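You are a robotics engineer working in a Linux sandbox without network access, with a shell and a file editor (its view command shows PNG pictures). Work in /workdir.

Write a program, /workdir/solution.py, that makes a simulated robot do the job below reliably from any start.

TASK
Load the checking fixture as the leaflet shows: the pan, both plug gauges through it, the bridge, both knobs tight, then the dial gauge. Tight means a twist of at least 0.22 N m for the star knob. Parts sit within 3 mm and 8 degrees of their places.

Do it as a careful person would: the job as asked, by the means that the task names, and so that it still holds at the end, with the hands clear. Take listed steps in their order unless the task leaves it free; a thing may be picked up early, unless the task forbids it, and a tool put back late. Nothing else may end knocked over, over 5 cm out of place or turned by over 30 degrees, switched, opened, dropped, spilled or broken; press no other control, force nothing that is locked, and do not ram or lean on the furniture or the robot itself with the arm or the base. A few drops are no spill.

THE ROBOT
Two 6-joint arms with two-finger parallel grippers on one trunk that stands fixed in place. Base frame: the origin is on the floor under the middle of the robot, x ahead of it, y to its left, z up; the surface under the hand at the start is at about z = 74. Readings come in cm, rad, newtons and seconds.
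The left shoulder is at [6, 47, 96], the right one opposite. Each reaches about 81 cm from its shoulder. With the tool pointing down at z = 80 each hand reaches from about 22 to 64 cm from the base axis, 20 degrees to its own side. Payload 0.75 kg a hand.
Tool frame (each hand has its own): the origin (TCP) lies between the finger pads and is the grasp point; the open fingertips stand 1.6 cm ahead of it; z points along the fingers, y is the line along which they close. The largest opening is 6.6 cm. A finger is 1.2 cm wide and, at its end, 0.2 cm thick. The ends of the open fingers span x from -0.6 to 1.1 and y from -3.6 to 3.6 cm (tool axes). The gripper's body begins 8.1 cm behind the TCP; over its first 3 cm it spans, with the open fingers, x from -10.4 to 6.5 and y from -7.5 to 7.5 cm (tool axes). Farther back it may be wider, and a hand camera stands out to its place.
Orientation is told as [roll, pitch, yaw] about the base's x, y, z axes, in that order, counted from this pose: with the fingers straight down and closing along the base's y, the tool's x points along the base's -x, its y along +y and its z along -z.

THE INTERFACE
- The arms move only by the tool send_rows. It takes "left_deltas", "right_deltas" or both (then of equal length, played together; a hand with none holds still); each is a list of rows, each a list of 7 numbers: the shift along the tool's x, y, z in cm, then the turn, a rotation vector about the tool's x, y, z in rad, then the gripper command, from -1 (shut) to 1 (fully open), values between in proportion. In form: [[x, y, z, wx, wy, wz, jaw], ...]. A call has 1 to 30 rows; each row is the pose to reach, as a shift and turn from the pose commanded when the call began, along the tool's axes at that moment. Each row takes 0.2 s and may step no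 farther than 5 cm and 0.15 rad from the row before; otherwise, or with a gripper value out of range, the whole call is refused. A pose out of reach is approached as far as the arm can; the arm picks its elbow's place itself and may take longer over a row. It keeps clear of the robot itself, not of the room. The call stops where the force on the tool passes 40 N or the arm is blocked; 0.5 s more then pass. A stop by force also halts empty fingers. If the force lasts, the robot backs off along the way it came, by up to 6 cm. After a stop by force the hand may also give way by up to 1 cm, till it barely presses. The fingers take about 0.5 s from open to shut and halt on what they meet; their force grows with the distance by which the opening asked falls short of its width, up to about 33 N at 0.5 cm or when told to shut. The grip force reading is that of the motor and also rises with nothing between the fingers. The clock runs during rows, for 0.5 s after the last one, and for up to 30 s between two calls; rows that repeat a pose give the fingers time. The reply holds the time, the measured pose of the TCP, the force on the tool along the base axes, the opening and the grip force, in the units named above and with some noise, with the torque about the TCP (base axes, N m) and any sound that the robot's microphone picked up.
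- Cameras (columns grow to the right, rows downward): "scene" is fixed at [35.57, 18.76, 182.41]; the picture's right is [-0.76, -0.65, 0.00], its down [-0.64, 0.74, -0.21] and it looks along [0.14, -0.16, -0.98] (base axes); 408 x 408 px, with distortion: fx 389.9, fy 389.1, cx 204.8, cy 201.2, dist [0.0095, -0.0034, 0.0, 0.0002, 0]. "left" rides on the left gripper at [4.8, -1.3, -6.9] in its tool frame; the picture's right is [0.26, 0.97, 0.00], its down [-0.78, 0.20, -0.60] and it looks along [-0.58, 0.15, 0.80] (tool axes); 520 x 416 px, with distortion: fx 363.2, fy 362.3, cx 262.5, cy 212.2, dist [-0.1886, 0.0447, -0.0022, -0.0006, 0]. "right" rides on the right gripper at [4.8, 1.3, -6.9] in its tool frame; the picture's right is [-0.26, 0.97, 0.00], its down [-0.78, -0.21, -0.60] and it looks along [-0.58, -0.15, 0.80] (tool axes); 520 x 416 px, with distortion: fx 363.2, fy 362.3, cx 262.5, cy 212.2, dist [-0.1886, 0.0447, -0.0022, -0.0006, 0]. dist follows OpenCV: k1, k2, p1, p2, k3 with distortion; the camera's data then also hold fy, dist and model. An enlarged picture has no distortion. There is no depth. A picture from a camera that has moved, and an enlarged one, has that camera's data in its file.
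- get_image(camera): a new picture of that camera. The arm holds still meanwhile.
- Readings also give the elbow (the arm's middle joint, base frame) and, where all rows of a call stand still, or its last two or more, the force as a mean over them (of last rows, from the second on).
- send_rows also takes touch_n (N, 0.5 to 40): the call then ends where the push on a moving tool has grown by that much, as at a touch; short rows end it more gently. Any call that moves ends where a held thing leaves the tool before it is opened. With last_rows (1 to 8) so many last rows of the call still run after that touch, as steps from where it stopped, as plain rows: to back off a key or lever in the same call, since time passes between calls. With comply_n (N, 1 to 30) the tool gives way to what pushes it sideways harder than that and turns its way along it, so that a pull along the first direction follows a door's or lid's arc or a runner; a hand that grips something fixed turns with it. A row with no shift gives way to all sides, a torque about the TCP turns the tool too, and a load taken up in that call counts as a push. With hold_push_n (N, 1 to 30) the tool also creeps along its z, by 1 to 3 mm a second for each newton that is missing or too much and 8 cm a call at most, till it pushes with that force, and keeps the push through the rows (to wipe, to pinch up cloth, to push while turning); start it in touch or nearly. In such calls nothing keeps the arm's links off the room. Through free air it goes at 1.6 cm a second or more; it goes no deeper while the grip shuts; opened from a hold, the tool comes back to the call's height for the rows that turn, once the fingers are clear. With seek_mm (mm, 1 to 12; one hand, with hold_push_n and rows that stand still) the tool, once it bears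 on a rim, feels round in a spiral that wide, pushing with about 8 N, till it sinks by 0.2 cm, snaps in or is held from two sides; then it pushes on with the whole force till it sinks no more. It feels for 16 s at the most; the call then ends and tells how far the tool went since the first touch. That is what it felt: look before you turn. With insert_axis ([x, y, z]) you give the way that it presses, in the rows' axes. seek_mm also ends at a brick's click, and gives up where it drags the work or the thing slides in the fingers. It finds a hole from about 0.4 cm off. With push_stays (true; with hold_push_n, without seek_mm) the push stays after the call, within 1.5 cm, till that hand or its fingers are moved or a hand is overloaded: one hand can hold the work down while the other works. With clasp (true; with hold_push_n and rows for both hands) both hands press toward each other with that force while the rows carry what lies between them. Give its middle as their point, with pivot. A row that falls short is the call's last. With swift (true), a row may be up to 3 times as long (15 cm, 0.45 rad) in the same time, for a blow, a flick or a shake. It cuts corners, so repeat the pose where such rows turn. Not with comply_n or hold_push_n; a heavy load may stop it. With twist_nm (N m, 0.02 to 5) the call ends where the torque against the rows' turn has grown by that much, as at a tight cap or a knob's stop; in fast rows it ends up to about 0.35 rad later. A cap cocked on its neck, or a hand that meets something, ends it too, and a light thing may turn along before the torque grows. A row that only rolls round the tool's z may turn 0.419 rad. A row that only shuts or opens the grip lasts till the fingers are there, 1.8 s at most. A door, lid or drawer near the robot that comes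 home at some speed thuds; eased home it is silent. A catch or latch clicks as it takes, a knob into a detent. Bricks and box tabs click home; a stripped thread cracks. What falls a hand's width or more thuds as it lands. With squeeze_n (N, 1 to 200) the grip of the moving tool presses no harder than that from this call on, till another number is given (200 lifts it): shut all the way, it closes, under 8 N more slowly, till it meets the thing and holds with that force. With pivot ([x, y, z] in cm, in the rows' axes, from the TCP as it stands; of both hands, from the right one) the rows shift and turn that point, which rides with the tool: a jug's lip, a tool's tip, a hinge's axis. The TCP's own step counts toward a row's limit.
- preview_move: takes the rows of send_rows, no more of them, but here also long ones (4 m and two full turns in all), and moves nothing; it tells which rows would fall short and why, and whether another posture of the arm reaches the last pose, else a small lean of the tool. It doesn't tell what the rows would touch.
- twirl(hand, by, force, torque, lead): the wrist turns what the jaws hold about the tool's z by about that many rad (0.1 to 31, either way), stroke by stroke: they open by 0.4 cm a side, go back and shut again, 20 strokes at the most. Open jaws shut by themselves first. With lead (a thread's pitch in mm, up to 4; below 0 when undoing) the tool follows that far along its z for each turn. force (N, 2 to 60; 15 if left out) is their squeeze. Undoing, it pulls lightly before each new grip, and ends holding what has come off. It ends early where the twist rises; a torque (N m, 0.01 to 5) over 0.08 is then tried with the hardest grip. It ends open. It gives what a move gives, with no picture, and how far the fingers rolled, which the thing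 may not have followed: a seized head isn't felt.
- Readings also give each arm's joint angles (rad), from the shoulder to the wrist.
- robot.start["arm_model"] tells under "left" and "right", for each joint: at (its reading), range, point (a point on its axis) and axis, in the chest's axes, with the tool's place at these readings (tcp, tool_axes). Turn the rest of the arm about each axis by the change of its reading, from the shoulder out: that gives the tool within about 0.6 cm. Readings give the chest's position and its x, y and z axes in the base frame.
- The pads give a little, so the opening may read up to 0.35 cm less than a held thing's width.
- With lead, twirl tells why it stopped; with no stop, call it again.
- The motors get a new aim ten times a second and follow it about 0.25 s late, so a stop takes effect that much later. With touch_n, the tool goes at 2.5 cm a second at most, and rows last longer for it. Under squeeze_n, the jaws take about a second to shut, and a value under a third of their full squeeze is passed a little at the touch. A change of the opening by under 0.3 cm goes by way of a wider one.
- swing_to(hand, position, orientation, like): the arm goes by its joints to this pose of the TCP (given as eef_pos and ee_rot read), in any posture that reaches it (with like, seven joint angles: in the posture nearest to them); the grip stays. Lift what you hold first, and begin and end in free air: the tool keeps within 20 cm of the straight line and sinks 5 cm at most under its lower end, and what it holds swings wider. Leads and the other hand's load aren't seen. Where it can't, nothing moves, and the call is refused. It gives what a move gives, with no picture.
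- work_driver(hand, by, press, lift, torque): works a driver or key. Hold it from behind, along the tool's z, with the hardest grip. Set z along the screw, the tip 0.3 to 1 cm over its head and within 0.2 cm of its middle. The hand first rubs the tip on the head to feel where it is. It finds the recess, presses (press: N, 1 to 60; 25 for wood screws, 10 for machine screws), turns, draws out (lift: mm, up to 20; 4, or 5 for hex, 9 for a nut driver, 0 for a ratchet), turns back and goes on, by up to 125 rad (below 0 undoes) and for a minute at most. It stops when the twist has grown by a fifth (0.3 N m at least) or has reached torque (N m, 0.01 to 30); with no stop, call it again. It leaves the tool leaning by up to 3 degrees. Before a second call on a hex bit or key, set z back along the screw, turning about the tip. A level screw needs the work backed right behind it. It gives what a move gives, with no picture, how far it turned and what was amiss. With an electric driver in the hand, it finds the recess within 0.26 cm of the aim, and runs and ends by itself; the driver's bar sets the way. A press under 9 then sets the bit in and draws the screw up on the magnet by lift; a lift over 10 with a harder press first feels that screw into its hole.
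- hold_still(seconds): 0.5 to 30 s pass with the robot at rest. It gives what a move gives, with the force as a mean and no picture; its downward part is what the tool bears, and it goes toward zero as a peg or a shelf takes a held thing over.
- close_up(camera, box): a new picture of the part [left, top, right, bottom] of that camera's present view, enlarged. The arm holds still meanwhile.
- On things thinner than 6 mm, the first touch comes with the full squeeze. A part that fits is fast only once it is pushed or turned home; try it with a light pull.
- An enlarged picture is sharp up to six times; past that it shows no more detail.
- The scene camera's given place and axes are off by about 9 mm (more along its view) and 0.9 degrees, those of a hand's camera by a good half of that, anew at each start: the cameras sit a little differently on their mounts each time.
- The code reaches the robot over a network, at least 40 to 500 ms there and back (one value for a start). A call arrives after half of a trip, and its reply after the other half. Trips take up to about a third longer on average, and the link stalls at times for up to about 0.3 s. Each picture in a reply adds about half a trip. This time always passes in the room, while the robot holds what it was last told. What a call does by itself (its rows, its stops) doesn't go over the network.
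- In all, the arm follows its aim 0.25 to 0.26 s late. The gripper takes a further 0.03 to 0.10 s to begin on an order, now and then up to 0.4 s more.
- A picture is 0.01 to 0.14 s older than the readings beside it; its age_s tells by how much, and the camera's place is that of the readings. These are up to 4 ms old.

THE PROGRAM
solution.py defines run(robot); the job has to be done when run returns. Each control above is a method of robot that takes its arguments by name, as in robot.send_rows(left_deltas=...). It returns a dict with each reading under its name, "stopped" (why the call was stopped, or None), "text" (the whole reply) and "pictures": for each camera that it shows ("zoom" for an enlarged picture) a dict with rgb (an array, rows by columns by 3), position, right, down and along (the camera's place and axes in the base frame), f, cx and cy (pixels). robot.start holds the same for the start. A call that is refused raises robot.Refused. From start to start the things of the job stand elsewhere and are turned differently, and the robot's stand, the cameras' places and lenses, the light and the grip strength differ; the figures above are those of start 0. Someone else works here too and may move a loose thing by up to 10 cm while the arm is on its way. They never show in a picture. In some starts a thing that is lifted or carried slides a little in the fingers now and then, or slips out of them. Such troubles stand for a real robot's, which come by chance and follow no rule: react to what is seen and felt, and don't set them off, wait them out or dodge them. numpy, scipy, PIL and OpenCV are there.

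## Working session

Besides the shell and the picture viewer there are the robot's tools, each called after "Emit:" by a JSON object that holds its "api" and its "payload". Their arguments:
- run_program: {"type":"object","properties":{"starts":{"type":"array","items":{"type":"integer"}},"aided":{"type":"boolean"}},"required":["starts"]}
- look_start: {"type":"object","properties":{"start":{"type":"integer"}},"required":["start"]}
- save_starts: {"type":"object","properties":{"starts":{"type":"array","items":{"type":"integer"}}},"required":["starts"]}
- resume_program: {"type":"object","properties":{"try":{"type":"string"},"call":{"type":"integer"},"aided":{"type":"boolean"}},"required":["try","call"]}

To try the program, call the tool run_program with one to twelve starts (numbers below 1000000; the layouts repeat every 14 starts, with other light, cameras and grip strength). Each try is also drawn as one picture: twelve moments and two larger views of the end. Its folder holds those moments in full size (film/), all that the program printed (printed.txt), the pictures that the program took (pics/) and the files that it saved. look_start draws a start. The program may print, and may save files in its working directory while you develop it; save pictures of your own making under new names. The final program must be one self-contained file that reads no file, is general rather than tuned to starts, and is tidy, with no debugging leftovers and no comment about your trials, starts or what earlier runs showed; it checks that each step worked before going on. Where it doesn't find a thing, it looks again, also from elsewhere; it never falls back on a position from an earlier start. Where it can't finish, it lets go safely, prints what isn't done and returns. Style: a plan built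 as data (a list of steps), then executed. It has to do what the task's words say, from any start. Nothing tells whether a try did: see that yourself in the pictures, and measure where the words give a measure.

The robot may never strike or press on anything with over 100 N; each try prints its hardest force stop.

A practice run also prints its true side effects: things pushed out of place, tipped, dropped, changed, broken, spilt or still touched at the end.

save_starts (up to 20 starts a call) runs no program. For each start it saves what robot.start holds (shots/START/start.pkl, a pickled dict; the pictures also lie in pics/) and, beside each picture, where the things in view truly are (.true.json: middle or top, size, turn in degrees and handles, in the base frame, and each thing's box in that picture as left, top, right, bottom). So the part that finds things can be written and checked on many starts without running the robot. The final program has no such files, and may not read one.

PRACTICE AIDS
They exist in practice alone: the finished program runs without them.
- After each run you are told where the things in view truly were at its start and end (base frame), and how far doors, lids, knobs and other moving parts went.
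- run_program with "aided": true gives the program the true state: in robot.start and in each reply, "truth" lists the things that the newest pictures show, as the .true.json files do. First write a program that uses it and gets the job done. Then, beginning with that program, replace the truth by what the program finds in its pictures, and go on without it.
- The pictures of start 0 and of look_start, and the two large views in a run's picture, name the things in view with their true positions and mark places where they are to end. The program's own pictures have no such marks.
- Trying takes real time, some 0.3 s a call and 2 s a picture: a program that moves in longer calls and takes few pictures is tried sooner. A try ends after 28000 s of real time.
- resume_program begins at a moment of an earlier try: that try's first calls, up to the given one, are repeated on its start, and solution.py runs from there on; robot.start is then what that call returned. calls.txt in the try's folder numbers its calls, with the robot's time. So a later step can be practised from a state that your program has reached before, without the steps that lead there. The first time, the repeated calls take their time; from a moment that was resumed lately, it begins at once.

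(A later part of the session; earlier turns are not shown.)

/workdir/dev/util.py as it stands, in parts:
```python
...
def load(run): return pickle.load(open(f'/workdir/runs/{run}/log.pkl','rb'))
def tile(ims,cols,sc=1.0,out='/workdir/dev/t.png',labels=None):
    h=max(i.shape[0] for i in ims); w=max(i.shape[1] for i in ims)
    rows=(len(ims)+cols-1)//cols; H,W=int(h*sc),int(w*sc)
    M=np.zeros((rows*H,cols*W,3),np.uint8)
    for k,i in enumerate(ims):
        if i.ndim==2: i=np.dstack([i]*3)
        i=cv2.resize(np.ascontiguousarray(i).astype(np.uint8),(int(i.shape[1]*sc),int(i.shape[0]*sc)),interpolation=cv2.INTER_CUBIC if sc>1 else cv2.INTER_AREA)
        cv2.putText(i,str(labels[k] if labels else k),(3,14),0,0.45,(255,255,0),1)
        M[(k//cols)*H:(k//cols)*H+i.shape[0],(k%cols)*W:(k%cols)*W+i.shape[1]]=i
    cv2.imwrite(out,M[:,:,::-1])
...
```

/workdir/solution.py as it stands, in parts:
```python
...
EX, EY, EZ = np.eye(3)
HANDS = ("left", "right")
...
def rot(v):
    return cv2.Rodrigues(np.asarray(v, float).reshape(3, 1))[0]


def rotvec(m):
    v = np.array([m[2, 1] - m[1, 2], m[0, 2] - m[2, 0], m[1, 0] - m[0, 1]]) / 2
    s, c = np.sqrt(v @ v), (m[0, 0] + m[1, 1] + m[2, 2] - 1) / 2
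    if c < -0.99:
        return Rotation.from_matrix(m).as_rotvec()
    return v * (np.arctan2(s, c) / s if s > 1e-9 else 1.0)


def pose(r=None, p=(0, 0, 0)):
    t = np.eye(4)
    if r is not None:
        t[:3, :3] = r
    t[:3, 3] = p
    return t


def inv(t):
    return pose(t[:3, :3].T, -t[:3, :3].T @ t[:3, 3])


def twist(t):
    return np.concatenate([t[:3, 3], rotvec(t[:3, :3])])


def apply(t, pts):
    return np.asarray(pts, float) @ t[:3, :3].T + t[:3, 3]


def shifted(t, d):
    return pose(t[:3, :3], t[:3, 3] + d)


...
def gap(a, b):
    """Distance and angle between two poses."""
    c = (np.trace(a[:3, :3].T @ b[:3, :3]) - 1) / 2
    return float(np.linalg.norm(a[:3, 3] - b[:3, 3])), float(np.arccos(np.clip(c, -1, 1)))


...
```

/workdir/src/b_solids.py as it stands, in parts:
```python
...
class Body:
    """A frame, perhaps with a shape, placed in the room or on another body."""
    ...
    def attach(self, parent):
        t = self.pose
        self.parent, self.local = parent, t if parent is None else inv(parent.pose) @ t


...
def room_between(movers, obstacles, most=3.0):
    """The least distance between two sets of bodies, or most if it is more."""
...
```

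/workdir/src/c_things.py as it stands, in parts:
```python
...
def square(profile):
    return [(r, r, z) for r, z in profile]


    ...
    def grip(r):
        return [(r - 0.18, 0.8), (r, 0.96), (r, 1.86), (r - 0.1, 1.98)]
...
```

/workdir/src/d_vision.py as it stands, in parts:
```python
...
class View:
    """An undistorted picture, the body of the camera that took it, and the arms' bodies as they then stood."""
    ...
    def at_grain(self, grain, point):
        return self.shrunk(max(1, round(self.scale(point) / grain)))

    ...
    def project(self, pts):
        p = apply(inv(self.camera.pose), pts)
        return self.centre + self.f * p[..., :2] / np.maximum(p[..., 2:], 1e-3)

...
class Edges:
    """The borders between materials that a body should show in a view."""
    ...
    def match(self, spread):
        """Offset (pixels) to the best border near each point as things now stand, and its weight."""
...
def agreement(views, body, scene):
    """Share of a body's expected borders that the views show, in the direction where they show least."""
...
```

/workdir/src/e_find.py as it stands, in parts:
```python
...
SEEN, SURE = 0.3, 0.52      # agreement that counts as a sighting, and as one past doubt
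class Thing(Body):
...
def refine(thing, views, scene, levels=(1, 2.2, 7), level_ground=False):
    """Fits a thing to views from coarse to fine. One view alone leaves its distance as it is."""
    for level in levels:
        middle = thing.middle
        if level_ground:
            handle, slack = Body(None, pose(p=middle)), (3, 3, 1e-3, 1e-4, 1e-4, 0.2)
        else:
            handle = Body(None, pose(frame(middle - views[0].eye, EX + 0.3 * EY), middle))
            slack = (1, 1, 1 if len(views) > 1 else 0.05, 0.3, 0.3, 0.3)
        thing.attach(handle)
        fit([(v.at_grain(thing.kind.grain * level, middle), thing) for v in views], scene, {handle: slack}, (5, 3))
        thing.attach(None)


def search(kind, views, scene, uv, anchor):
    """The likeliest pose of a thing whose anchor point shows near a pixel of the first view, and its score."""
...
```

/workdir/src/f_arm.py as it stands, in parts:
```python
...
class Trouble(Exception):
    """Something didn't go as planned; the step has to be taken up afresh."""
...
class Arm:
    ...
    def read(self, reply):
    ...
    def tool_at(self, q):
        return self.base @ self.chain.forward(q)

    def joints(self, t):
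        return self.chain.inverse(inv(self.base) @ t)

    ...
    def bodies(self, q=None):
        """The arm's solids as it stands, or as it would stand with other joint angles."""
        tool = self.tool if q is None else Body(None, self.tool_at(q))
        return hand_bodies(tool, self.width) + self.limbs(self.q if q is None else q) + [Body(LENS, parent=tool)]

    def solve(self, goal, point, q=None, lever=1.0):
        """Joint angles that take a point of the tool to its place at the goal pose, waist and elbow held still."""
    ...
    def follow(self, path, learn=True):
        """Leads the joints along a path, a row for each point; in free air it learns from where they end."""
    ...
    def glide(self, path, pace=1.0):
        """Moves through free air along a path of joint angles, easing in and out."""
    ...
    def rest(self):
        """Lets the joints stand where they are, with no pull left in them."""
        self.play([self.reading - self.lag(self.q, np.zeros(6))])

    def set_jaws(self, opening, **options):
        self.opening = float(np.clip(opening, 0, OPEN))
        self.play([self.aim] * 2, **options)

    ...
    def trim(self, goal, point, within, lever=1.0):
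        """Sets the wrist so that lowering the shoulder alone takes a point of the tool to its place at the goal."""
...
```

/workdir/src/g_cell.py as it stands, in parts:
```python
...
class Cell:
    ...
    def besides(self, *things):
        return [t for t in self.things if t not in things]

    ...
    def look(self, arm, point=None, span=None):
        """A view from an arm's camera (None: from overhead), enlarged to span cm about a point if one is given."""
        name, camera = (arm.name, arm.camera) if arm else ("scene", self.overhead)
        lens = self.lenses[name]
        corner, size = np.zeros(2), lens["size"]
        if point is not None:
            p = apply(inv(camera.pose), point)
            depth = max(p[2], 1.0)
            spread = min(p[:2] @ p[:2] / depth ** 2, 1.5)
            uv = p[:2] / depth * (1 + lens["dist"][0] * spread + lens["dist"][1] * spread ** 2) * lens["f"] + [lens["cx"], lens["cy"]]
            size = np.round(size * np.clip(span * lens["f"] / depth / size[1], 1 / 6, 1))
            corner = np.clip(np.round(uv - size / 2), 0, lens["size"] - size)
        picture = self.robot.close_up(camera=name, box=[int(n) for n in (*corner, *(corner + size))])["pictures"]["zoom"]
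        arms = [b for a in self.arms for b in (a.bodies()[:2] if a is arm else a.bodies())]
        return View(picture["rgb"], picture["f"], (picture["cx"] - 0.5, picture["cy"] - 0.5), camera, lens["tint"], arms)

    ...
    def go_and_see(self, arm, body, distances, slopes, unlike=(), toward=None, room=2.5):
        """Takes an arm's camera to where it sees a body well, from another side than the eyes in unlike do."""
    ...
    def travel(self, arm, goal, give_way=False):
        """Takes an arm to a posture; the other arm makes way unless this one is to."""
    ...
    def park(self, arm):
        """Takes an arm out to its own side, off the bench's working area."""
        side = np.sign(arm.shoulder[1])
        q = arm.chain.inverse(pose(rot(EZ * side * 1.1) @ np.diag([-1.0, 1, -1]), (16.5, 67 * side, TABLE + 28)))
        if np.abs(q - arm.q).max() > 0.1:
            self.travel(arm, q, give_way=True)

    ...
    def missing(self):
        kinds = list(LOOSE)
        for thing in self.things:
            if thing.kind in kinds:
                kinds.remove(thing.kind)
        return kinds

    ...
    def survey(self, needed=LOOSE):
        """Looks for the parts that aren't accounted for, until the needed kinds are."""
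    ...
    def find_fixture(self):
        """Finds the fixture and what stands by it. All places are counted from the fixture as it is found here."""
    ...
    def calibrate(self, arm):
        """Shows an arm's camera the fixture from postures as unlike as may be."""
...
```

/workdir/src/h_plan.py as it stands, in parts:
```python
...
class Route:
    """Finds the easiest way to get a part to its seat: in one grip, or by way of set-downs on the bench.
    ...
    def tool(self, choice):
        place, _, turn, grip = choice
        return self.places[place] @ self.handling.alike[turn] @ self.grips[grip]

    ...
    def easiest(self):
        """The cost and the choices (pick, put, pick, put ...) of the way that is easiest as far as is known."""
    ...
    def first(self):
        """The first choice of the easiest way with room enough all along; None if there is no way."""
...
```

```bash
cd /workdir && export OMP_NUM_THREADS=1 && python3 - <<'E'
p='src/e_find.py'; s=open(p).read()
s=s.replace('''        fit([(v.at_grain(thing.kind.grain * level, middle), thing) for v in views], scene, {handle: slack}, (5, 3))
''','''        free = {handle: slack} | {v.camera: (0.04, 0.04, 0.04, 0.002, 0.002, 0.002) for v in views if len(views) > 1}
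        fit([(v.at_grain(thing.kind.grain * level, middle), thing) for v in views], scene, free, (5, 3))
''')
open(p,'w').write(s)
p='src/g_cell.py'; s=open(p).read()
s=s.replace('''(arm.name, arm.camera) if arm else ("scene", self.overhead)''','''(arm.name, arm.camera) if arm else ("scene", Body(parent=self.overhead))''')
open(p,'w').write(s)
E
cat > src/i_work.py <<'E'


# ---------------------------------------------------------------- picking and placing
def top_of(body):
    return apply(body.pose, body.shape.points)[:, 2].max()


class Handler(Cell):
    """Picks parts up and puts them where they belong."""

    def forget(self, part, why):
        self.things.remove(part)
        raise Trouble(f"the {part.kind.name} {why}")

    def inspect(self, arm, part, toward=None):
        """Settles where a loose part lies, and its neighbours, from two close looks."""
        other, size, views = self.other(arm), part.shape.radius, []
        if room_between([part], other.bodies(), 18.0) < 18.0:
            self.park(other)
        arm.opening = OPEN
        for _ in range(2):
            if self.go_and_see(arm, part, 0.6 * size + np.array([18, 24]), (40, 55, 70, 85), [v.eye for v in views], toward):
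                views.append(self.look(arm, part.middle, 2 * size + 7))
        if not views:
            self.forget(part, "is out of the hands' sight")
        scene, anchor = self.besides(part), part.kind.cues[0][1]
        spot = apply(part.pose, anchor)
        refine(part, views, scene)
        found = [(agreement(views, part, scene), part.local)]
        for order in (views, views[::-1]):
            if not part.kind.flat or max(score for score, _ in found) < SEEN + 0.1:
                found.append(search(part.kind, order, scene, order[0].project(spot), anchor))
        score, part.local = max(found, key=lambda t: t[0])
        if score < SEEN:
            self.forget(part, "isn't where it was")
        return views

    def column(self, arm, goal, point, heights, lever=1.0):
        """Postures that take a point of the tool to these heights above its place at the goal."""
        return [arm.solve(shifted(goal, EZ * h), point, lever=lever) for h in heights]

    def rise(self, arm, by):
        arm.glide(self.column(arm, arm.tool.pose, PAD, np.linspace(0, by, 6)[1:]), 0.3)

    def pick(self, arm, part, goal, opening, width):
        clear = top_of(part) - apply(goal, PAD)[2] + 3.2
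        arm.opening = min(opening, OPEN)
        self.travel(arm, arm.solve(shifted(goal, EZ * clear), PAD, arm.joints(goal)))
        arm.glide(self.column(arm, goal, PAD, [clear, clear - 1.2]), 0.25)
        arm.rest()
        self.check_unmoved(arm, part)
        arm.glide(self.column(arm, goal, PAD, np.linspace(clear - 1.6, 0.9, 4)), 0.15)
        arm.glide(self.column(arm, goal, PAD, [0.5, 0.0]), 0.08)
        above = (apply(arm.tool.pose, PAD) - apply(goal, PAD))[2]
        if above > 0.2:
            arm.follow(self.column(arm, goal, PAD, [0.0]), learn=False)
            above = (apply(arm.tool.pose, PAD) - apply(goal, PAD))[2]
        if above < 0.5:
            arm.trim(shifted(goal, EZ * above), PAD, 0.1)
            arm.set_jaws(0.0)
        if above >= 0.5 or abs(arm.width + 0.15 - width) > 0.6:
            arm.set_jaws(opening)
            self.rise(arm, clear)
            raise Trouble(f"the fingers didn't get hold of the {part.kind.name}")
        closing = arm.tool.pose[:3, 1]
        part.local = shifted(part.local, closing * (closing @ (apply(arm.tool.pose, PAD) - apply(goal, PAD))))
        part.attach(arm.grip)
        arm.held = part
        self.rise(arm, 4.5)

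    def check_unmoved(self, arm, part):
        """A last look before the fingers go down."""
        scene = self.besides(part)
        for camera in (arm, None):
            view, twin = self.look(camera, part.middle, 2 * part.shape.radius + 6), Thing(part.kind, part.pose)
            refine(twin, [view], scene, levels=(3, 7))
            if agreement([view], twin, scene) > SEEN - 0.05 and np.linalg.norm(twin.middle - part.middle) < (0.4 if camera else 1.0):
                return
        raise Trouble(f"the {part.kind.name} has moved")

    def gauge_grip(self, arm, watcher):
        """Finds how the held part truly sits, seen by its own hand and by a watcher (None: from overhead)."""
        part, scene = arm.held, self.things
        arm.rest()
        reckoned = arm.tool.local
        views = [self.look(arm), self.look(watcher, part.middle - EZ, 2 * part.shape.radius + 6)]
        free = {views[1].camera: (0.1, 0.1, 0.1, 0.003, 0.003, 0.003), arm.tool: (0.05, 0.05, 0.05, 0.002, 0.002, 0.002)}
        ground = [(v, self.fixture) for v in views + [self.look(watcher, self.fixture.middle, 30.0)]] if watcher else []
        if ground:
            fit(ground, scene, free, (8, 4))
        start, tried = arm.grip.local, []
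        for pivot in (0.0, -0.3, 0.3, -0.6, 0.6, -1.0, 1.0):
            arm.grip.local = start @ pose(rot(EY * pivot))
            for level in (1, 2.2, 5):
                fit([(v.at_grain(part.kind.grain * level, part.middle), part) for v in views], scene,
                    {arm.grip: (0.5, 0.1, 0.5, 0.1, 0.3, 0.1)}, (5, 3))
            tried.append((agreement(views, part, scene), arm.grip.local))
            if tried[-1][0] > SURE - 0.1:
                break
        score, arm.grip.local = max(tried, key=lambda t: t[0])
        fit(ground + [(v, part) for v in views], scene, free | {arm.grip: (0.2, 0.2, 0.2, 0.05, 0.05, 0.05)}, (5, 3))
        part.attach(None)
        arm.tool.local, arm.grip.local = reckoned, pose(p=PAD)
        part.attach(arm.grip)
        return score, views

    def press_down(self, arm, goal, point, entry, lever):
        """Lowers a held part step by step until it bears on something; returns how far above its goal that is."""
        def height():
            return (apply(arm.tool.pose, point) - apply(goal, point))[2]
        asked = height()
        while height() - asked < 0.7 and asked > -0.9:
            asked = min(asked, height()) - 0.4
            wrist, shoulder = self.column(arm, goal, point, [np.clip(height() - 0.25, 0, entry), asked], lever)
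            wrist[1] = shoulder[1]
            if height() > entry + 0.2:
                wrist[3:] = arm.q[3:]
            if not arm.follow(np.linspace(arm.q, wrist, 3)[1:], learn=False):
                break
        return height()

    def release(self, arm, opening):
        part = arm.held
        arm.rest()
        part.attach(None)
        arm.held = None
        arm.set_jaws(opening)
        self.rise(arm, top_of(part) - apply(arm.tool.pose, PAD)[2] + 3.2)

    def bring(self, arm, seat):
        """Carries the held part over its next place, and makes sure of how it sits in the hand.

        Returns the part's pose at that place, whether that is its seat, and how far the jaws may open there."""
        part, handling, last = arm.held, HANDLING[arm.held.kind], None
        for _ in range(4):
            route = Route(self, part, seat)
            choice = route.first()
            if choice is None:
                raise Trouble(f"there is no way on with the {part.kind.name} as it is held")
            final, goal = choice[0] == 0, route.tool(choice)
            target = goal @ inv(arm.tool.pose) @ part.pose
            entry = handling.entry * final
            if last is not None and np.linalg.norm(target[:3, 3] - last[:3, 3]) < 1.0 and gap(target, last)[1] < 0.6:
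                return target, final, route.openings[choice]
            self.travel(arm, arm.solve(shifted(goal, EZ * (entry + 3.0)), PAD, arm.joints(shifted(goal, EZ * entry))))
            watcher = self.other(arm)
            watching = final and self.go_and_see(watcher, part, (30, 38, 46), (18, 30, 45), [arm.camera.pose[:3, 3]], room=8.0)
            self.gauge_grip(arm, watcher if watching else None)
            last = target
        raise Trouble(f"the {part.kind.name} doesn't stay put in the hand")

    def put(self, arm, seat):
        """Puts the held part into its seat, or down for another grip. Tells whether it went to the seat."""
        part, handling = arm.held, HANDLING[arm.held.kind]
        target, final, opening = self.bring(arm, seat)
        entry = handling.entry * final
        for _ in range(5):
            inside = inv(arm.tool.pose) @ part.pose
            goal, point = shifted(target, EZ * entry) @ inv(inside), inside[:3, 3]
            if gap(arm.tool_at(arm.solve(goal, point, lever=handling.lever)), goal)[1] > 0.012:
                arm.glide([arm.solve(shifted(goal, EZ * 2.2), point, arm.joints(goal))], 0.3)
            arm.glide(self.column(arm, goal, point, [1.8, 0.7], handling.lever), 0.15)
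            if final:
                self.gauge_grip(arm, self.other(arm))
                inside = inv(arm.tool.pose) @ part.pose
                goal, point = shifted(target, EZ * entry) @ inv(inside), inside[:3, 3]
            arm.trim(goal, point, 0.035 if final else 0.2, handling.lever)
            above = self.press_down(arm, target @ inv(inside), point, entry, handling.lever)
            if above < 0.25 or not final:
                self.release(arm, opening)
                return final
            self.rise(arm, entry + 1.8 - above)
        raise Trouble(f"the {part.kind.name} won't go in")

    def install(self, part, seat):
        """Takes a part to its seat, in as many grips as that takes."""
        for _ in range(5):
            route = Route(self, part, seat)
            choice = route.first()
            arm = self.arms[choice[1]] if choice else min(self.arms, key=lambda a: np.linalg.norm(a.shoulder - part.middle))
            self.inspect(arm, part, arm.joints(route.tool(choice)) if choice else None)
            route = Route(self, part, seat)
            choice = route.first()
            if choice is None:
                raise Trouble(f"there is no way to take the {part.kind.name}")
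            arm = self.arms[choice[1]]
            self.pick(arm, part, route.tool(choice), route.openings[choice], route.widths[choice[3]])
            if self.put(arm, seat):
                return arm
        raise Trouble(f"the {part.kind.name} gets no nearer to its seat")
E
cat > dev/hook.py <<'E'


# ================= dev hooks (not part of the final program)
import pickle, time, os, io, glob, traceback, sys
np.set_printoptions(precision=2, suppress=True, linewidth=200)
cv2.setNumThreads(1)
G = globals()
class Spy:
    def __init__(s, robot):
        s._r, s.start, s.Refused, s.n, s.t = robot, robot.start, robot.Refused, 0, robot.start.get('time_s', 0)
        s.calls = open('calls_dev.txt', 'w', buffering=1); s.last = robot.start
    def __getattr__(s, name):
        f = getattr(s._r, name)
        def g(**kw):
            s.n += 1
            r = f(**kw)
            if 'time_s' in r and 'left_eef_pos' in r:
                s.t = r['time_s']; s.last = r
                h = kw.get('hand') or ('left' if 'left_deltas' in kw else 'right')
                s.calls.write(f"{s.n} {s.t} {name} {h} n{len(kw.get(h+'_deltas',[]))} p{r[h+'_eef_pos']} F{r[h+'_wrist_force']} T{r[h+'_wrist_torque']} w{r[h+'_gripper_width']} g{r[h+'_grip_force']} q{r[h+'_joint angles']}\n")
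                extra = [l for l in r['text'].split('\n') if not l.startswith(('time_s', 'left_', 'right_', 'chest', 'left joints allow', 'right joints allow'))]
                if extra or r['stopped']: log('  !', name, r['stopped'], extra)
            return r
        return g
SPY = None; LOGF = None; PIC = [0]
def log(*a):
    print(f'[{SPY.n} {SPY.t:.0f}s]', *a, file=LOGF)
def overlay(view, bodies, scene):
    im = (255 * (view.rgb / 255.) ** .75).astype(np.uint8)
    for b in bodies:
        e = Edges(view, b, scene)
        if not len(e.uv): continue
        e.search(4); w = e.match(2.0)[2]
        for p, k in zip(e.uv, w):
            cv2.circle(im, tuple(np.round(p * 16).astype(int).tolist()), 14, (0, 255, 255) if k > .3 else (255, 0, 0), -1, cv2.LINE_AA, 4)
    out = np.zeros((416, im.shape[1], 3), np.uint8); out[:im.shape[0]] = im[:416]
    return out
def shot(tag, views, bodies, scene):
    os.makedirs('dbg', exist_ok=True)
    cv2.imwrite(f'dbg/{SPY.n:04d}_{tag}.jpg', np.hstack([overlay(v, bodies, scene) for v in views])[:, :, ::-1], [1, 90])
class P(pickle.Pickler):
    def persistent_id(s, o):
        if isinstance(o, Spy): return 'SPY'
        return NAMES.get(id(o))
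class U(pickle.Unpickler):
    def persistent_load(s, n): return eval(n, G)
NAMES = {}
for _k, _v in list(G.items()):
    if isinstance(_v, (Shape, Kind)) or (isinstance(_v, type) and _v.__module__ == Body.__module__ and _k[0] != '_'):
        NAMES[id(_v)] = _k
        if isinstance(_v, Kind): NAMES[id(_v.shape)] = _k + '.shape'
for _k in SIDES: NAMES[id(FINGERS[_k])] = f'FINGERS[{_k}]'
View.__getstate__ = lambda s: (s.rgb, s.f, s.centre, s.camera, s.tint, s.arms)
View.__setstate__ = lambda s, st: View.__init__(s, *st)
def dump(name, obj):
    os.makedirs('dbg', exist_ok=True)
    with open(f'dbg/{name}.pkl', 'wb') as f: P(f).dump(obj)
def key_of(r): return '_'.join(f'{x:.0f}' for x in (r['time_s'], *r['left_eef_pos'], *r['right_eef_pos']))
def checkpoint(cell, tag):
    cell.arms[0].rest()
    dump(f'ck_{SPY.n:04d}', (cell, SPY.n, {k: SPY.last[k] for k in ('time_s', 'left_eef_pos', 'right_eef_pos')}))
    log('CHECKPOINT', tag)
def restore():
    cell, SPY.n, _ = U(open(open('/workdir/dev/resume.txt').read().strip(), 'rb')).load()
    log('resumed', _, {k: SPY.start[k] for k in _})
    return cell
def desc(b):
    t = b.pose
    return f'{b.kind.name[:6]} {b.middle} tilt {np.degrees(np.arccos(np.clip(t[2,2],-1,1))):.1f}'
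def tw(t):
    x = twist(t); return f'{x[:3]*10}mm {np.degrees(x[3:])}deg'
def after(cls, name):
    def deco(h):
        f = getattr(cls, name)
        def g(self, *a, **k):
            it = h(self, *a, **k); next(it)
            r = f(self, *a, **k)
            try: it.send(r)
            except StopIteration: pass
            return r
        setattr(cls, name, g)
    return deco
@after(Cell, 'find')
def _(c, kind, ov, arm=None):
    r = yield
    log('find', kind.name, desc(c.things[-1]) if r else 'NONE')
@after(Cell, 'sight')
def _(c, arm, rough):
    r = yield
    if not r: log('sight failed', arm.name)
@after(Cell, 'calibrate')
def _(c, arm):
    yield
    res = np.array([twist(inv(seen) @ (arm.mount if q is None else arm.tool_at(q + arm.offsets) @ arm.mount)) for q, seen, w in arm.sightings])
    chi = [float(np.square(w @ r).sum().round()) * (-1 if q is None else 1) for r, (q, _, w) in zip(res, arm.sightings)]
    e = arm.errors; log('calibrated', arm.name, 'base', e[:3], np.degrees(e[3:6]), 'off', np.degrees(e[6:12]), 'mount', e[12:15], np.degrees(e[15:]), 'chi', chi)
@after(Handler, 'inspect')
def _(c, arm, part, toward=None):
    b = part.middle
    views = yield
    log('inspect', arm.name, desc(part), 'moved', part.middle - b, f'low {part.lowest - TABLE:.2f} score {agreement(views, part, c.things):.2f}')
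    shot('inspect', views, [part], c.things)
@after(Route, 'first')
def _(r):
    yield
    def d(x):
        T = r.tool(x); g = r.grips[x[3]]
        return f'{HANDS[x[1]][0]}@{x[0]}({T[0,3]:.0f},{T[1,3]:.0f}) lean{np.degrees(np.arccos(np.clip(-T[2,2],-1,1))):.0f} a{np.degrees(np.arccos(np.clip(-g[2,2],-1,1))):.0f} o{r.openings[x]-r.widths[x[3]]:.1f} c{r.costs[x]:.1f}'
    log('route', r.part.kind.name[:6], f'{r.total:.1f}', ' > '.join(map(d, r.easiest()[1])))
@after(Handler, 'pick')
def _(c, arm, part, goal, opening, width):
    yield
    log('picked', part.kind.name, 'width', arm.width, 'of', width)
@after(Handler, 'gauge_grip')
def _(c, arm, watcher):
    part = arm.held; b = inv(arm.grip.pose) @ part.pose
    score, views = yield
    log('gauge', desc(part), f'score {score:.2f}', [round(agreement([v], part, c.things), 2) for v in views], 'change', tw(inv(arm.grip.pose) @ part.pose @ inv(b)))
    shot('gauge', views, [part, c.fixture], c.things)
@after(Arm, 'trim')
def _(arm, goal, point, within, lever=1.0):
    n = SPY.n
    yield
    q = arm.q.copy(); q[1] = arm.solve(goal, point, lever=lever)[1]; t = arm.tool_at(q)
    log('trim', SPY.n - n, 'calls; miss', (apply(t, point) - apply(goal, point)) * 10, np.degrees(rotvec(t[:3, :3] @ goal[:3, :3].T)), f'above {(apply(arm.tool.pose, point) - apply(goal, point))[2]:.2f}')
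@after(Handler, 'press_down')
def _(c, arm, goal, point, entry, lever):
    n = SPY.n
    r = yield
    log('press', SPY.n - n, f'calls; above {r:.2f} off', (apply(arm.tool.pose, point) - apply(goal, point)) * 10, np.degrees(rotvec(arm.tool.pose[:3, :3] @ goal[:3, :3].T)), 'F', SPY.last[arm.name + '_wrist_force'])
@after(Arm, 'follow')
def _(arm, path, learn=True):
    q0 = arm.q
    yield
    SPY.calls.write(f'     moved {np.degrees(path[-1] - q0)} miss {np.degrees(arm.q - path[-1])} lag {np.degrees(arm.reading - arm.aim)}\n')
def start_dev(robot):
    global SPY, LOGF
    SPY = Spy(robot); LOGF = open('log.txt', 'w', buffering=1)
    return SPY
E
cat > exp/m1.py <<'E'
def run(robot):
    spy=start_dev(robot)
    try:
        if robot.start['time_s']>1: c=restore()
        else:
            c=Handler(spy); c.find_fixture()
            for a in c.arms: c.calibrate(a)
            c.done=[]; checkpoint(c,'calibrated')
        F=c.fixture.pose
        S=[(PAN,(0,0,BUSH_TOP)),(ROUND_PLUG,(*ROUND_AT,2.0)),(SQUARE_PLUG,(*SQUARE_AT,2.0)),(BRIDGE,(0,0,6))]
        S=[(k,(p[0],p[1],2.18 if p[2]==2.0 else p[2])) for k,p in S]
        for k,p in S[len(c.done):]:
            for attempt in range(3):
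                try:
                    if k in c.missing(): c.survey([k])
                    part=[t for t in c.things if t.kind is k and t not in c.done][0]
                    c.install(part,F@pose(p=p)); break
                except Trouble as e:
                    log('TROUBLE',e)
                    if any(a.held for a in c.arms): raise
            else: return
            c.done.append(part); checkpoint(c,k.name)
    except Exception:
        log(traceback.format_exc())
E
cat > b.sh <<'E'
#!/bin/bash
# dev build: b.sh [main]
cd /workdir; cat src/*.py dev/hook.py ${1:-exp/main.py} > solution.py; python3 -m py_compile solution.py && OMP_NUM_THREADS=1 python3 -c "import solution"
E
chmod +x b.sh; ./b.sh exp/m1.py; env | grep -i thread; python3 -c "import threadpoolctl" ; python3 --version
```

```text
OMP_NUM_THREADS=1
Python 3.13.15Traceback (most recent call last):
  File "<string>", line 1, in <module>
    import threadpoolctl
ModuleNotFoundError: No module named 'threadpoolctl'
```

Emit:
{"api": "run_program", "payload": {"starts": [18,20]}}

```text
start 18: the program ran to its end; ended at 545 s after 339 calls; force stops 1, the hardest at 40 N; side effects: cf bridge is still touched; picture: runs/009_start18/film.png
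truly, at the start (base frame, cm): cover pan middle [43.9, 24.3, 75.4], turned 67.0 degrees; round plug gauge middle [36.4, 3.1, 76.2], turned -119.0 degrees; square plug gauge middle [44.7, -30.1, 76.2], turned -124.0 degrees; clamp bridge middle [57.9, 28.8, 74.6], turned -84.0 degrees; dial gauge middle [42.1, -14.8, 75.3], turned -35.0 degrees; star knob middle [61.7, -0.4, 75.2], turned -82.0 degrees; star knob middle [62.0, -33.0, 75.0], turned -145.0 degrees
truly, at the end (base frame, cm): cover pan middle [52.0, -1.0, 78.6], turned -90.0 degrees; round plug gauge middle [49.2, 3.5, 78.4], turned -11.0 degrees; square plug gauge middle [54.8, -5.4, 78.4], turned -90.0 degrees; clamp bridge middle [51.4, -1.1, 82.1], turned -87.0 degrees; dial gauge middle [42.1, -14.8, 75.3], turned -35.0 degrees; star knob middle [61.7, -0.4, 75.2], turned -82.0 degrees; star knob middle [62.0, -33.0, 75.0], turned -145.0 degrees; leaflet middle [78.2, -10.3, 87.3], turned -89.0 degrees

start 20: the program ran to its end; ended at 204 s after 101 calls; force stops 1, the hardest at 40 N; side effects: cf pan is still touched; picture: runs/009_start20/film.png
truly, at the start (base frame, cm): cover pan middle [44.1, 24.8, 75.4], turned 85.0 degrees; round plug gauge middle [34.1, -26.4, 76.2], turned -8.0 degrees; square plug gauge middle [38.0, -13.9, 76.2], turned -46.0 degrees; clamp bridge middle [59.3, 33.7, 74.6], turned -105.0 degrees; dial gauge middle [59.4, -27.3, 76.1], turned 75.0 degrees; star knob middle [66.4, -32.3, 75.0], turned -87.0 degrees; star knob middle [68.2, -20.0, 75.0], turned -88.0 degrees
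truly, at the end (base frame, cm): cover pan middle [51.5, -1.1, 82.5], turned -88.0 degrees; round plug gauge middle [34.1, -26.4, 76.2], turned -8.0 degrees; square plug gauge middle [38.0, -13.9, 76.2], turned -46.0 degrees; clamp bridge middle [59.3, 33.7, 74.6], turned -105.0 degrees; dial gauge middle [59.4, -27.3, 76.1], turned 75.0 degrees; star knob middle [66.4, -32.3, 75.0], turned -87.0 degrees; star knob middle [68.2, -20.0, 75.0], turned -88.0 degrees; leaflet middle [79.1, 5.1, 87.3], turned -85.0 degrees
```

```bash
cd /workdir/runs; cut -c1-260 009_start18/log.txt | grep -v find; echo; cut -c1-260 009_start20/log.txt | grep -v find
```

```text
[47 85s] calibrated left base [ 2.   -0.91 -0.01] [-0.    0.07  0.01] off [-0.03  0.01 -0.24  0.18 -0.41  0.36] mount [-0.23 -0.16 -0.71] [ 0.    0.41 -0.17] chi [3.0, 1.0, 1.0, 2.0, -1.0, 1.0, -1.0, 2.0, -1.0, 1.0, -1.0]
[72 148s] calibrated right base [ 2.97 -0.77 -0.09] [-0.12 -0.09  0.31] off [-0.02  0.69 -0.64 -2.08  3.43 -0.15] mount [ 0.03 -0.31  0.42] [-0.15 -0.29 -0.36] chi [3.0, 9.0, 4.0, 16.0, -0.0, 2.0, -0.0, 4.0, -0.0, 3.0, -0.0]
[73 150s] CHECKPOINT calibrated
[73 150s] route pan 0.6 l@17(51,21) lean24 a24 o1.8 c0.3 > l@0(49,-1) lean24 a24 o1.8 c0.3
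[81 173s] inspect left pan [45.89 23.57 76.04] tilt 17.2 moved [-0.4   0.11  0.64] low -0.88 score 0.51
[81 173s] route pan 1.8 l@17(50,21) lean30 a24 o1.8 c1.4 > l@0(49,-1) lean24 a24 o1.8 c0.3
[86 181s] TROUBLE the pan has moved
[86 181s] route pan 1.8 l@17(50,21) lean30 a24 o1.8 c1.4 > l@0(49,-1) lean24 a24 o1.8 c0.3
[92 190s] inspect left pan [47.73 28.93 76.27] tilt 13.9 moved [1.84 5.36 0.23] low -1.22 score 0.33
[92 190s] route pan 0.7 l@17(52,26) lean29 a16 o1.8 c0.3 > l@0(49,-1) lean16 a16 o1.8 c0.5
[100 206s] trim 1 calls; miss [-0.03 -0.45 -0.23] [0.29 0.06 0.26] above -0.01
[102 209s] picked pan width 0.18 of 0.2
[102 209s] route pan 0.5 l@0(49,-1) lean16 a16 o1.8 c0.5
[110 228s] gauge pan [54.38 -1.24 82.68] tilt 8.8 score 0.22 [0.11, 0.19] change [-5.15 -1.66 -5.79]mm [-3.32 -8.14  1.04]deg
[110 228s] route pan 1.0 l@0(49,-2) lean25 a25 o1.8 c1.0
[116 236s] gauge pan [54.37 -1.31 80.06] tilt 6.6 score 0.24 [0.05, 0.26] change [-2.45  0.98  6.43]mm [ 0.58  6.99 -0.26]deg
[122 245s] trim 6 calls; miss [ 1.43  3.1  -1.04] [-10.18   0.55   0.07] above -0.79
[125 248s] press 3 calls; above 0.58 off [0.07 2.   5.81] [-12.46   2.02   0.14] F [2.9, 1.5, 10.2]
[132 256s] gauge pan [53.95 -1.4  80.78] tilt 0.3 score 0.32 [0.06, 0.35] change [ 0.75  1.09 -0.8 ]mm [ 1.52 -0.49 -1.09]deg
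[138 264s] trim 6 calls; miss [-0.45  1.92 -0.7 ] [-0.66 -1.01  0.01] above 0.64
[143 270s] press 5 calls; above 0.53 off [ 0.52 -2.92  5.26] [-2.83 -0.64  0.08] F [-13.8, 15.2, 9.3]
[150 277s] gauge pan [54.64 -2.19 80.23] tilt 2.1 score 0.57 [0.36, 0.56] change [-4.19 -0.88  4.41]mm [ 0.34 -2.7   0.86]deg
[156 284s] trim 6 calls; miss [1.41 0.35 0.26] [ 2.27 -0.81 -0.06] above 0.41
[162 291s] press 6 calls; above 0.01 off [0.99 0.77 0.07] [ 1.74 -0.27 -0.13] F [-6.7, 7.8, 5.4]
[166 296s] CHECKPOINT pan
[166 296s] route round  0.8 l@53(39,2) lean20 a20 o1.8 c0.1 > l@0(51,3) lean20 a20 o0.7 c0.7
[172 310s] inspect left round  [38.76  2.12 76.08] tilt 0.2 moved [ 0.02 -0.11 -0.12] low -0.12 score 0.74
[172 310s] route round  0.8 l@53(39,2) lean20 a20 o1.8 c0.1 > l@0(51,3) lean20 a20 o0.7 c0.7
[178 324s] trim 0 calls; miss [-0.03  0.56 -0.19] [-0.13 -0.54  0.25] above 0.00
[180 327s] picked round plug gauge width 1.66 of 1.78
[180 327s] route round  0.8 l@0(51,3) lean20 a20 o0.7 c0.8
[187 339s] gauge round  [51.3   2.51 82.6 ] tilt 0.6 score 0.68 [0.46, 0.62] change [ 1.16  0.1  -1.4 ]mm [-0.27 -0.07  0.9 ]deg
[187 339s] route round  0.7 l@0(52,3) lean20 a20 o0.7 c0.7
[192 343s] gauge round  [51.49  2.5  80.18] tilt 0.6 score 0.63 [0.51, 0.54] change [ 0.16 -0.14 -0.11]mm [ 1.64 -0.07  4.23]deg
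[198 350s] trim 6 calls; miss [-0.36  1.68 -0.1 ] [-0.33 -0.4  -2.27] above 0.63
[205 359s] press 7 calls; above 0.01 off [ 0.76 -0.4   0.09] [-0.75 -0.47 -2.68] F [-6.2, 7.1, 8.0]
[209 364s] CHECKPOINT round plug gauge
[209 364s] route square 0.9 r@65(48,-31) lean20 a20 o1.8 c0.1 > r@0(57,-6) lean20 a20 o1.2 c0.8
[215 374s] inspect right square [ 46.9 -30.9  76. ] tilt 1.0 moved [-0.17  0.08 -0.21] low -0.21 score 0.73
[215 374s] route square 1.0 r@65(47,-31) lean20 a20 o1.8 c0.2 > r@0(57,-6) lean20 a20 o1.2 c0.8
[223 390s] trim 2 calls; miss [0.47 0.35 0.06] [ 0.38  0.01 -0.55] above -0.07
[225 393s] picked square plug gauge width 1.61 of 1.65
[225 393s] route square 0.7 r@0(57,-6) lean20 a20 o1.2 c0.7
[233 411s] gauge square [57.42 -6.46 83.  ] tilt 1.6 score 0.48 [0.42, 0.4] change [-0.79  0.38 -1.9 ]mm [-1.1   0.46 -0.05]deg
[233 411s] route square 0.8 r@0(57,-6) lean20 a20 o0.7 c0.8
[239 416s] gauge square [57.16 -6.48 80.56] tilt 0.8 score 0.47 [0.39, 0.35] change [-0.44 -0.5  -0.2 ]mm [0.47 0.42 0.58]deg
[245 423s] trim 6 calls; miss [2.08 1.4  0.61] [-0.54  0.14 -0.26] above 1.62
[251 430s] press 6 calls; above 1.23 off [ 2.51  2.85 12.26] [-0.49  0.1  -0.28] F [0.0, -0.2, 6.6]
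[258 436s] gauge square [57.13 -6.23 80.3 ] tilt 1.2 score 0.50 [0.43, 0.39] change [ 0.03 -0.01  0.29]mm [-0.33 -0.05  0.53]deg
[264 443s] trim 6 calls; miss [-0.36 -1.59 -0.09] [-0.14 -0.09 -0.16] above 1.37
[272 453s] press 8 calls; above -0.02 off [ 0.94  0.73 -0.15] [ 0.34 -1.1   0.29] F [-0.1, 0.7, 10.0]
[276 458s] CHECKPOINT square plug gauge
[276 458s] route bridge 0.5 l@19(60,29) lean36 a36 o1.8 c0.2 > l@0(54,-1) lean36 a36 o1.8 c0.3
[283 473s] inspect left bridge [60.26 27.89 74.61] tilt 0.2 moved [-0.02 -0.1   0.02] low -0.00 score 0.77
[283 473s] route bridge 0.5 l@19(60,29) lean36 a36 o1.8 c0.2 > l@0(54,-1) lean36 a36 o1.8 c0.3
[290 484s] trim 0 calls; miss [-0.09 -0.21  0.14] [ 0.43 -0.03 -0.1 ] above 0.00
[292 488s] picked bridge width 2.57 of 2.6
[292 488s] route bridge 0.2 l@0(54,-1) lean36 a36 o1.8 c0.2
[299 500s] gauge bridge [53.98 -1.81 85.58] tilt 1.8 score 0.56 [0.13, 0.65] change [ 0.49 -0.06  0.11]mm [-1.23  0.33 -0.88]deg
[299 500s] route bridge 0.1 l@0(54,-1) lean35 a35 o1.8 c0.1
[305 505s] gauge bridge [54.3  -1.9  83.95] tilt 0.8 score 0.56 [0.13, 0.62] change [ 0.17 -0.11 -0.3 ]mm [ 0.49 -0.    0.31]deg
[311 512s] trim 6 calls; miss [-0.31  0.39 -0.28] [ 0.47 -0.4  -0.25] above 1.41
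[316 518s] press 5 calls; above 1.92 off [ 1.62 -0.77 19.22] [ 0.14 -0.81 -0.26] F [-4.4, 4.9, 6.1]
[323 524s] gauge bridge [54.36 -1.95 84.08] tilt 5.3 score 0.57 [0.18, 0.61] change [0.07 0.13 0.31]mm [-0.91 -5.4  -0.83]deg
[329 531s] trim 6 calls; miss [-0.67 -0.17  0.07] [ 5.39  0.57 -0.08] above 0.97
[337 541s] press 8 calls; above 0.45 off [0.78 0.24 4.52] [5.25 1.9  0.09] F [-11.3, 10.0, 8.6]
[339 545s]   ! send_rows stopped in row 7 (left hand): the force on the tool passed its limit at 40 N (the readings are from after the stop); the commanded pose is now the measured one ['stops so far: 1, the hardest at 40 N', 'stopped in row 7 (left hand): the
[339 545s] TROUBLE the left arm was stopped on its way
[339 545s] Traceback (most recent call last):
  File "solution.py", line 1719, in run
    c.install(part,F@pose(p=p)); break
    ~~~~~~~~~^^^^^^^^^^^^^^^^^^
  File "solution.py", line 1561, in install
    if self.put(arm, seat):
       ~~~~~~~~^^^^^^^^^^^
  File "solution.py", line 1534, in put
    arm.glide([arm.solve(shifted(goal, EZ * 2.2), point, arm.joints(goal))], 0.3)
    ~~~~~~~~~^^^^^^^^^^^^^^^^^^^^^^^^^^^^^^^^^^^^^^^^^^^^^^^^^^^^^^^^^^^^^^^^^^^^
  File "solution.py", line 942, in glide
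    raise Trouble(f"the {self.name} arm was stopped on its way")
<run_path>.Trouble: the left arm was stopped on its way


[47 85s] calibrated left base [-0.73  0.53  0.04] [-0.05  0.06  1.5 ] off [-0.07 -0.36  0.05  4.36 -1.72  3.25] mount [-0.58  0.68  1.28] [-0.26  0.4  -0.14] chi [4.0, 2.0, 2.0, 2.0, -1.0, 1.0, -1.0, 3.0, 1.0, -1.0]
[70 142s] calibrated right base [-0.56  0.18  0.08] [ 0.02 -0.   -0.1 ] off [ 0.   -0.22  0.4   1.62 -0.35 -0.53] mount [0.27 0.07 0.2 ] [ 0.64 -0.4   0.04] chi [2.0, 1.0, 1.0, 2.0, -0.0, 0.0, -1.0, 1.0, -1.0, 0.0]
[71 143s] CHECKPOINT calibrated
[75 143s] route pan 0.7 l@31(48,25) lean24 a24 o1.8 c0.4 > l@0(46,-0) lean24 a24 o1.8 c0.4
[81 156s] inspect left pan [43.13 24.78 74.95] tilt 6.1 moved [ 0.23 -0.57 -0.45] low -1.38 score 0.10
[81 156s] route pan 1.6 l@31(48,26) lean30 a24 o1.8 c0.7 > l@0(46,-2) lean24 a24 o1.8 c0.9
[88 172s] trim 1 calls; miss [-0.13  0.59  0.32] [ 0.25  0.09 -0.31] above -0.03
[90 175s] picked pan width 0.15 of 0.2
[90 175s] route pan 0.4 l@0(46,-2) lean24 a24 o1.8 c0.4
[100 200s] gauge pan [50.89  0.72 82.48] tilt 1.4 score 0.31 [0.01, 0.38] change [ 6.86  1.1  -6.41]mm [ 0.64 -1.67  0.04]deg
[100 200s] route pan 2.2 l@3(32,-3) lean23 a23 o1.8 c0.6 > r@3(30,-3) lean16 a16 o1.8 c0.2 > r@0(46,-1) lean16 a16 o1.8 c0.3
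[101 204s]   ! send_rows stopped in row 5 (left hand): the force on the tool passed its limit at 40 N (the readings are from after the stop); the commanded pose is now the measured one ['stops so far: 1, the hardest at 40 N', 'stopped in row 5 (left hand): the
[101 204s] TROUBLE the left arm was stopped on its way
[101 204s] Traceback (most recent call last):
  File "solution.py", line 1719, in run
    c.install(part,F@pose(p=p)); break
    ~~~~~~~~~^^^^^^^^^^^^^^^^^^
  File "solution.py", line 1561, in install
    if self.put(arm, seat):
       ~~~~~~~~^^^^^^^^^^^
  File "solution.py", line 1528, in put
    target, final, opening = self.bring(arm, seat)
                             ~~~~~~~~~~^^^^^^^^^^^
  File "solution.py", line 1518, in bring
    self.travel(arm, arm.solve(shifted(goal, EZ * (entry + 3.0)), PAD, arm.joints(shifted(goal, EZ * entry))))
    ~~~~~~~~~~~^^^^^^^^^^^^^^^^^^^^^^^^^^^^^^^^^^^^^^^^^^^^^^^^^^^^^^^^^^^^^^^^^^^^^^^^^^^^^^^^^^^^^^^^^^^^^^^
  File "solution.py", line 1092, in travel
    arm.glide(path, 0.7 if arm.held else 1.0)
    ~~~~~~~~~^^^^^^^^^^^^^^^^^^^^^^^^^^^^^^^^
  File "solution.py", line 942, in glide
    raise Trouble(f"the {self.name} arm was stopped on its way")
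<run_path>.Trouble: the left arm was stopped on its way
```

```bash
cd /workdir/runs; cat > ../dev/st.py <<'E'
import sys,cv2,numpy as np
# st.py cols scale files...
cols=int(sys.argv[1]); sc=float(sys.argv[2]); ims=[cv2.imread(f) for f in sys.argv[3:]]
h=max(i.shape[0] for i in ims); w=max(i.shape[1] for i in ims); rows=-(-len(ims)//cols)
M=np.zeros((rows*h,cols*w,3),np.uint8)
for k,(i,f) in enumerate(zip(ims,sys.argv[3:])):
    cv2.putText(i,f.replace('dbg/','').replace('start','')[-28:-4],(4,18),0,.6,(0,255,255),1,cv2.LINE_AA)
    M[k//cols*h:k//cols*h+i.shape[0],k%cols*w:k%cols*w+i.shape[1]]=i
cv2.imwrite('/workdir/dev/t.png',cv2.resize(M,None,fx=sc,fy=sc,interpolation=cv2.INTER_AREA))
E
python3 ../dev/st.py 2 0.8 009_start18/dbg/{0081,0092,0110,0150,0192,0239,0305}_*.jpg 009_start20/dbg/0081*.jpg; grep -A13 -E '^(193|240) ' 009_start18/calls_dev.txt | cut -c1-170; tail -4 009_start18/calls_dev.txt; tail -6 009_start20/calls_dev.txt
```

```text
193 345.0 send_rows left n2 p[49.33, 3.63, 81.73] F[3.9, -4.7, -1.4] T[0.04, 0.1, 0.03] w1.66 g22.6 q[0.873, 0.951, 0.0, 0.894, -0.307, 1.091, 1.035]
     moved [ 0.    0.    0.   -0.48 -0.17  2.38] miss [ 0.01 -0.03  0.22  0.2  -0.21 -0.19] lag [ 0.01  1.72  0.71  0.5  -0.13 -0.32]
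194 346.0 send_rows left n2 p[49.42, 3.81, 81.77] F[-1.7, 2.4, -0.3] T[-0.16, 0.01, -0.06] w1.66 g22.7 q[0.873, 0.951, 0.0, 0.894, -0.316, 1.096, 1.035]
     moved [ 0.    0.    0.   -0.27  0.    0.  ] miss [-0.02 -0.01 -0.01 -0.24  0.29  0.01] lag [-0.02  1.74  0.48  0.22  0.15 -0.14]
195 347.0 send_rows left n2 p[49.35, 3.59, 81.73] F[6.1, -8.1, -0.6] T[0.2, 0.07, 0.02] w1.66 g22.9 q[0.873, 0.951, 0.0, 0.894, -0.307, 1.087, 1.037]
     moved [ 0.    0.    0.    0.3  -0.29  0.  ] miss [ 0.02  0.    0.04  0.23 -0.21  0.1 ] lag [ 0.01  1.75  0.52  0.05 -0.29 -0.05]
196 348.0 send_rows left n2 p[49.32, 3.64, 81.68] F[5.7, -9.0, -0.8] T[-0.06, 0.04, 0.04] w1.66 g23.3 q[0.873, 0.949, 0.0, 0.897, -0.307, 1.087, 1.037]
     moved [ 0.    0.    0.   -0.28  0.18  0.  ] miss [-0.   -0.06  0.18  0.26 -0.2  -0.  ] lag [-0.01  1.69  0.67  0.53 -0.39 -0.15]
197 349.0 send_rows left n2 p[49.4, 3.85, 81.71] F[-1.6, 3.0, -1.4] T[-0.13, -0.02, -0.03] w1.66 g22.2 q[0.873, 0.949, 0.0, 0.897, -0.316, 1.094, 1.037]
     moved [ 0.    0.    0.   -0.28  0.    0.  ] miss [-0.02 -0.   -0.01 -0.25  0.39 -0.03] lag [-0.02  1.75  0.48  0.22  0.09 -0.17]
198 350.2 send_rows left n2 p[49.38, 3.81, 81.8] F[-4.9, 6.5, -1.6] T[-0.09, -0.11, -0.07] w1.66 g23.1 q[0.873, 0.949, 0.0, 0.894, -0.314, 1.098, 1.038]
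     moved [ 0.    0.    0.    0.3  -0.36  0.  ] miss [ 0.   -0.01 -0.19 -0.15  0.57  0.09] lag [-0.    1.74  0.3  -0.14  0.32 -0.05]
199 351.4 send_rows left n3 p[49.27, 3.87, 81.47] F[-2.9, 3.1, 1.5] T[0.02, 0.06, 0.0] w1.66 g22.4 q[0.873, 0.956, 0.0, 0.89, -0.311, 1.103, 1.038]
     moved [0.   0.37 0.   0.   0.   0.  ] miss [ 0.01  0.02 -0.21  0.16  0.31 -0.  ] lag [ 0.01  0.43  0.27  0.24  0.23 -0.15]
--
240 418.2 send_rows right n2 p[54.61, -4.56, 82.96] F[-7.9, -7.2, -0.3] T[-0.12, 0.03, -0.01] w1.61 g23.0 q[0.787, 1.031, 0.0, 0.7, -0.25, 1.112, 0.89]
     moved [ 0.    0.    0.    0.13 -1.03  0.  ] miss [ 0.05 -0.08 -0.27 -0.24  0.34  0.4 ] lag [-0.01  1.8  -0.   -0.15  0.71  0.1 ]
241 419.2 send_rows right n2 p[54.65, -4.37, 83.18] F[-6.9, -6.5, -1.0] T[0.0, -0.04, 0.0] w1.61 g23.1 q[0.787, 1.031, 0.0, 0.693, -0.244, 1.112, 0.881]
     moved [ 0.    0.    0.    0.11 -0.11 -0.7 ] miss [ 0.01  0.01 -0.4   0.21  0.1   0.17] lag [-0.06  1.88 -0.13  0.11  0.74  0.08]
242 420.2 send_rows right n2 p[54.52, -4.58, 82.96] F[-4.9, -5.2, -3.1] T[0.22, -0.08, 0.05] w1.61 g22.7 q[0.787, 1.031, 0.0, 0.698, -0.248, 1.117, 0.883]
     moved [ 0.    0.    0.   -0.19  0.22  0.  ] miss [ 0.02  0.01  0.32 -0.02  0.08  0.11] lag [-0.05  1.89  0.59  0.33 -0.07 -0.12]
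243 421.2 send_rows right n2 p[54.76, -4.43, 83.28] F[2.6, 1.5, 0.3] T[-0.11, 0.2, -0.03] w1.61 g22.9 q[0.787, 1.031, 0.0, 0.691, -0.251, 1.114, 0.887]
     moved [ 0.    0.    0.   -0.06 -0.34  0.  ] miss [-0.01 -0.01 -0.45 -0.13  0.11  0.21] lag [-0.08  1.87 -0.18  0.21  0.83 -0.02]
244 422.2 send_rows right n2 p[54.53, -4.56, 83.12] F[-6.7, -6.4, -2.4] T[0.13, -0.18, 0.04] w1.61 g23.4 q[0.787, 1.031, 0.0, 0.695, -0.246, 1.122, 0.876]
     moved [ 0.    0.    0.    0.2   0.25 -0.59] miss [-0.   -0.04  0.23  0.08  0.24 -0.01] lag [-0.07  1.84  0.5   0.15  0.16  0.03]
245 423.2 send_rows right n2 p[54.82, -4.35, 83.3] F[8.2, 7.6, 0.9] T[-0.08, 0.18, -0.03] w1.61 g22.8 q[0.787, 1.031, 0.0, 0.689, -0.251, 1.108, 0.883]
     moved [ 0.    0.    0.   -0.1  -0.42  0.  ] miss [-0.    0.08 -0.29 -0.19 -0.35  0.4 ] lag [-0.07  1.96 -0.02  0.05  0.46  0.17]
246 424.4 send_rows right n3 p[54.85, -4.26, 83.03] F[-0.3, 0.7, 1.6] T[-0.11, 0.08, -0.05] w1.61 g22.6 q[0.787, 1.044, 0.0, 0.675, -0.25, 1.114, 0.881]
     moved [0.   0.23 0.   0.   0.   0.  ] miss [ 0.02  0.45 -0.85  0.08  0.31 -0.1 ] lag [-0.04  1.18 -0.58  0.19  0.63 -0.33]
338 542.8 send_rows left n8 p[51.72, -0.15, 82.77] F[15.7, -16.7, -12.3] T[-0.06, -0.19, 0.41] w2.6 g22.7 q[0.66, 1.065, 0.0, 0.71, 0.555, 1.063, 2.044]
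     moved [ 0.   -3.76  0.   -0.89  2.4   2.19] miss [ 0.28  3.28 -1.16  0.08  0.01  1.02] lag [ 0.28  6.27 -0.27 -0.01 -0.15  0.79]
339 544.7 send_rows left n8 p[51.43, -0.07, 82.83] F[-12.0, 6.4, -1.6] T[-0.14, -0.21, 0.35] w2.6 g22.9 q[0.651, 1.011, 0.0, 0.841, 0.649, 0.965, 1.948]
     moved [-1.13 -7.    9.97  7.06 -6.76 -9.2 ] miss [ 0.59  3.91 -2.41 -1.67  1.21  3.69] lag [0. 0. 0. 0. 0. 0.]
95 198.3 send_rows right n21 p[49.61, -22.03, 102.49] F[-11.9, -3.7, -3.3] T[-0.1, -0.11, -0.08] w6.6 g0.1 q[0.227, 0.522, 0.0, 1.145, 0.812, 1.597, -0.047]
     moved [ 75.07  54.44 -56.45  48.58   8.4   -3.88] miss [-0.01 -0.18  0.77 -0.67 -0.19 -0.3 ] lag [-0.14  0.16  0.97 -0.58 -0.21  0.24]
96 199.0 send_rows right n1 p[49.63, -22.02, 102.54] F[3.5, 1.5, 0.5] T[0.01, 0.16, 0.1] w6.6 g0.1 q[0.227, 0.522, 0.0, 1.143, 0.812, 1.599, -0.047]
97 199.8 send_rows left n1 p[46.88, -2.58, 82.63] F[3.2, -3.5, -4.2] T[-0.19, 0.12, 0.03] w0.15 g32.6 q[0.813, 1.08, 0.0, 0.607, 0.234, 1.203, -0.902]
101 203.7 send_rows left n30 p[46.62, -2.39, 82.38] F[4.2, -4.0, -1.5] T[0.13, 0.25, -0.05] w0.15 g33.0 q[0.817, 1.077, 0.0, 0.618, 0.227, 1.208, -0.869]
     moved [ 23.63  -8.86  25.56 -42.11  -5.99 128.4 ] miss [ -23.47    8.7   -24.93   41.71    6.27 -126.52] lag [0. 0. 0. 0. 0. 0.]
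```

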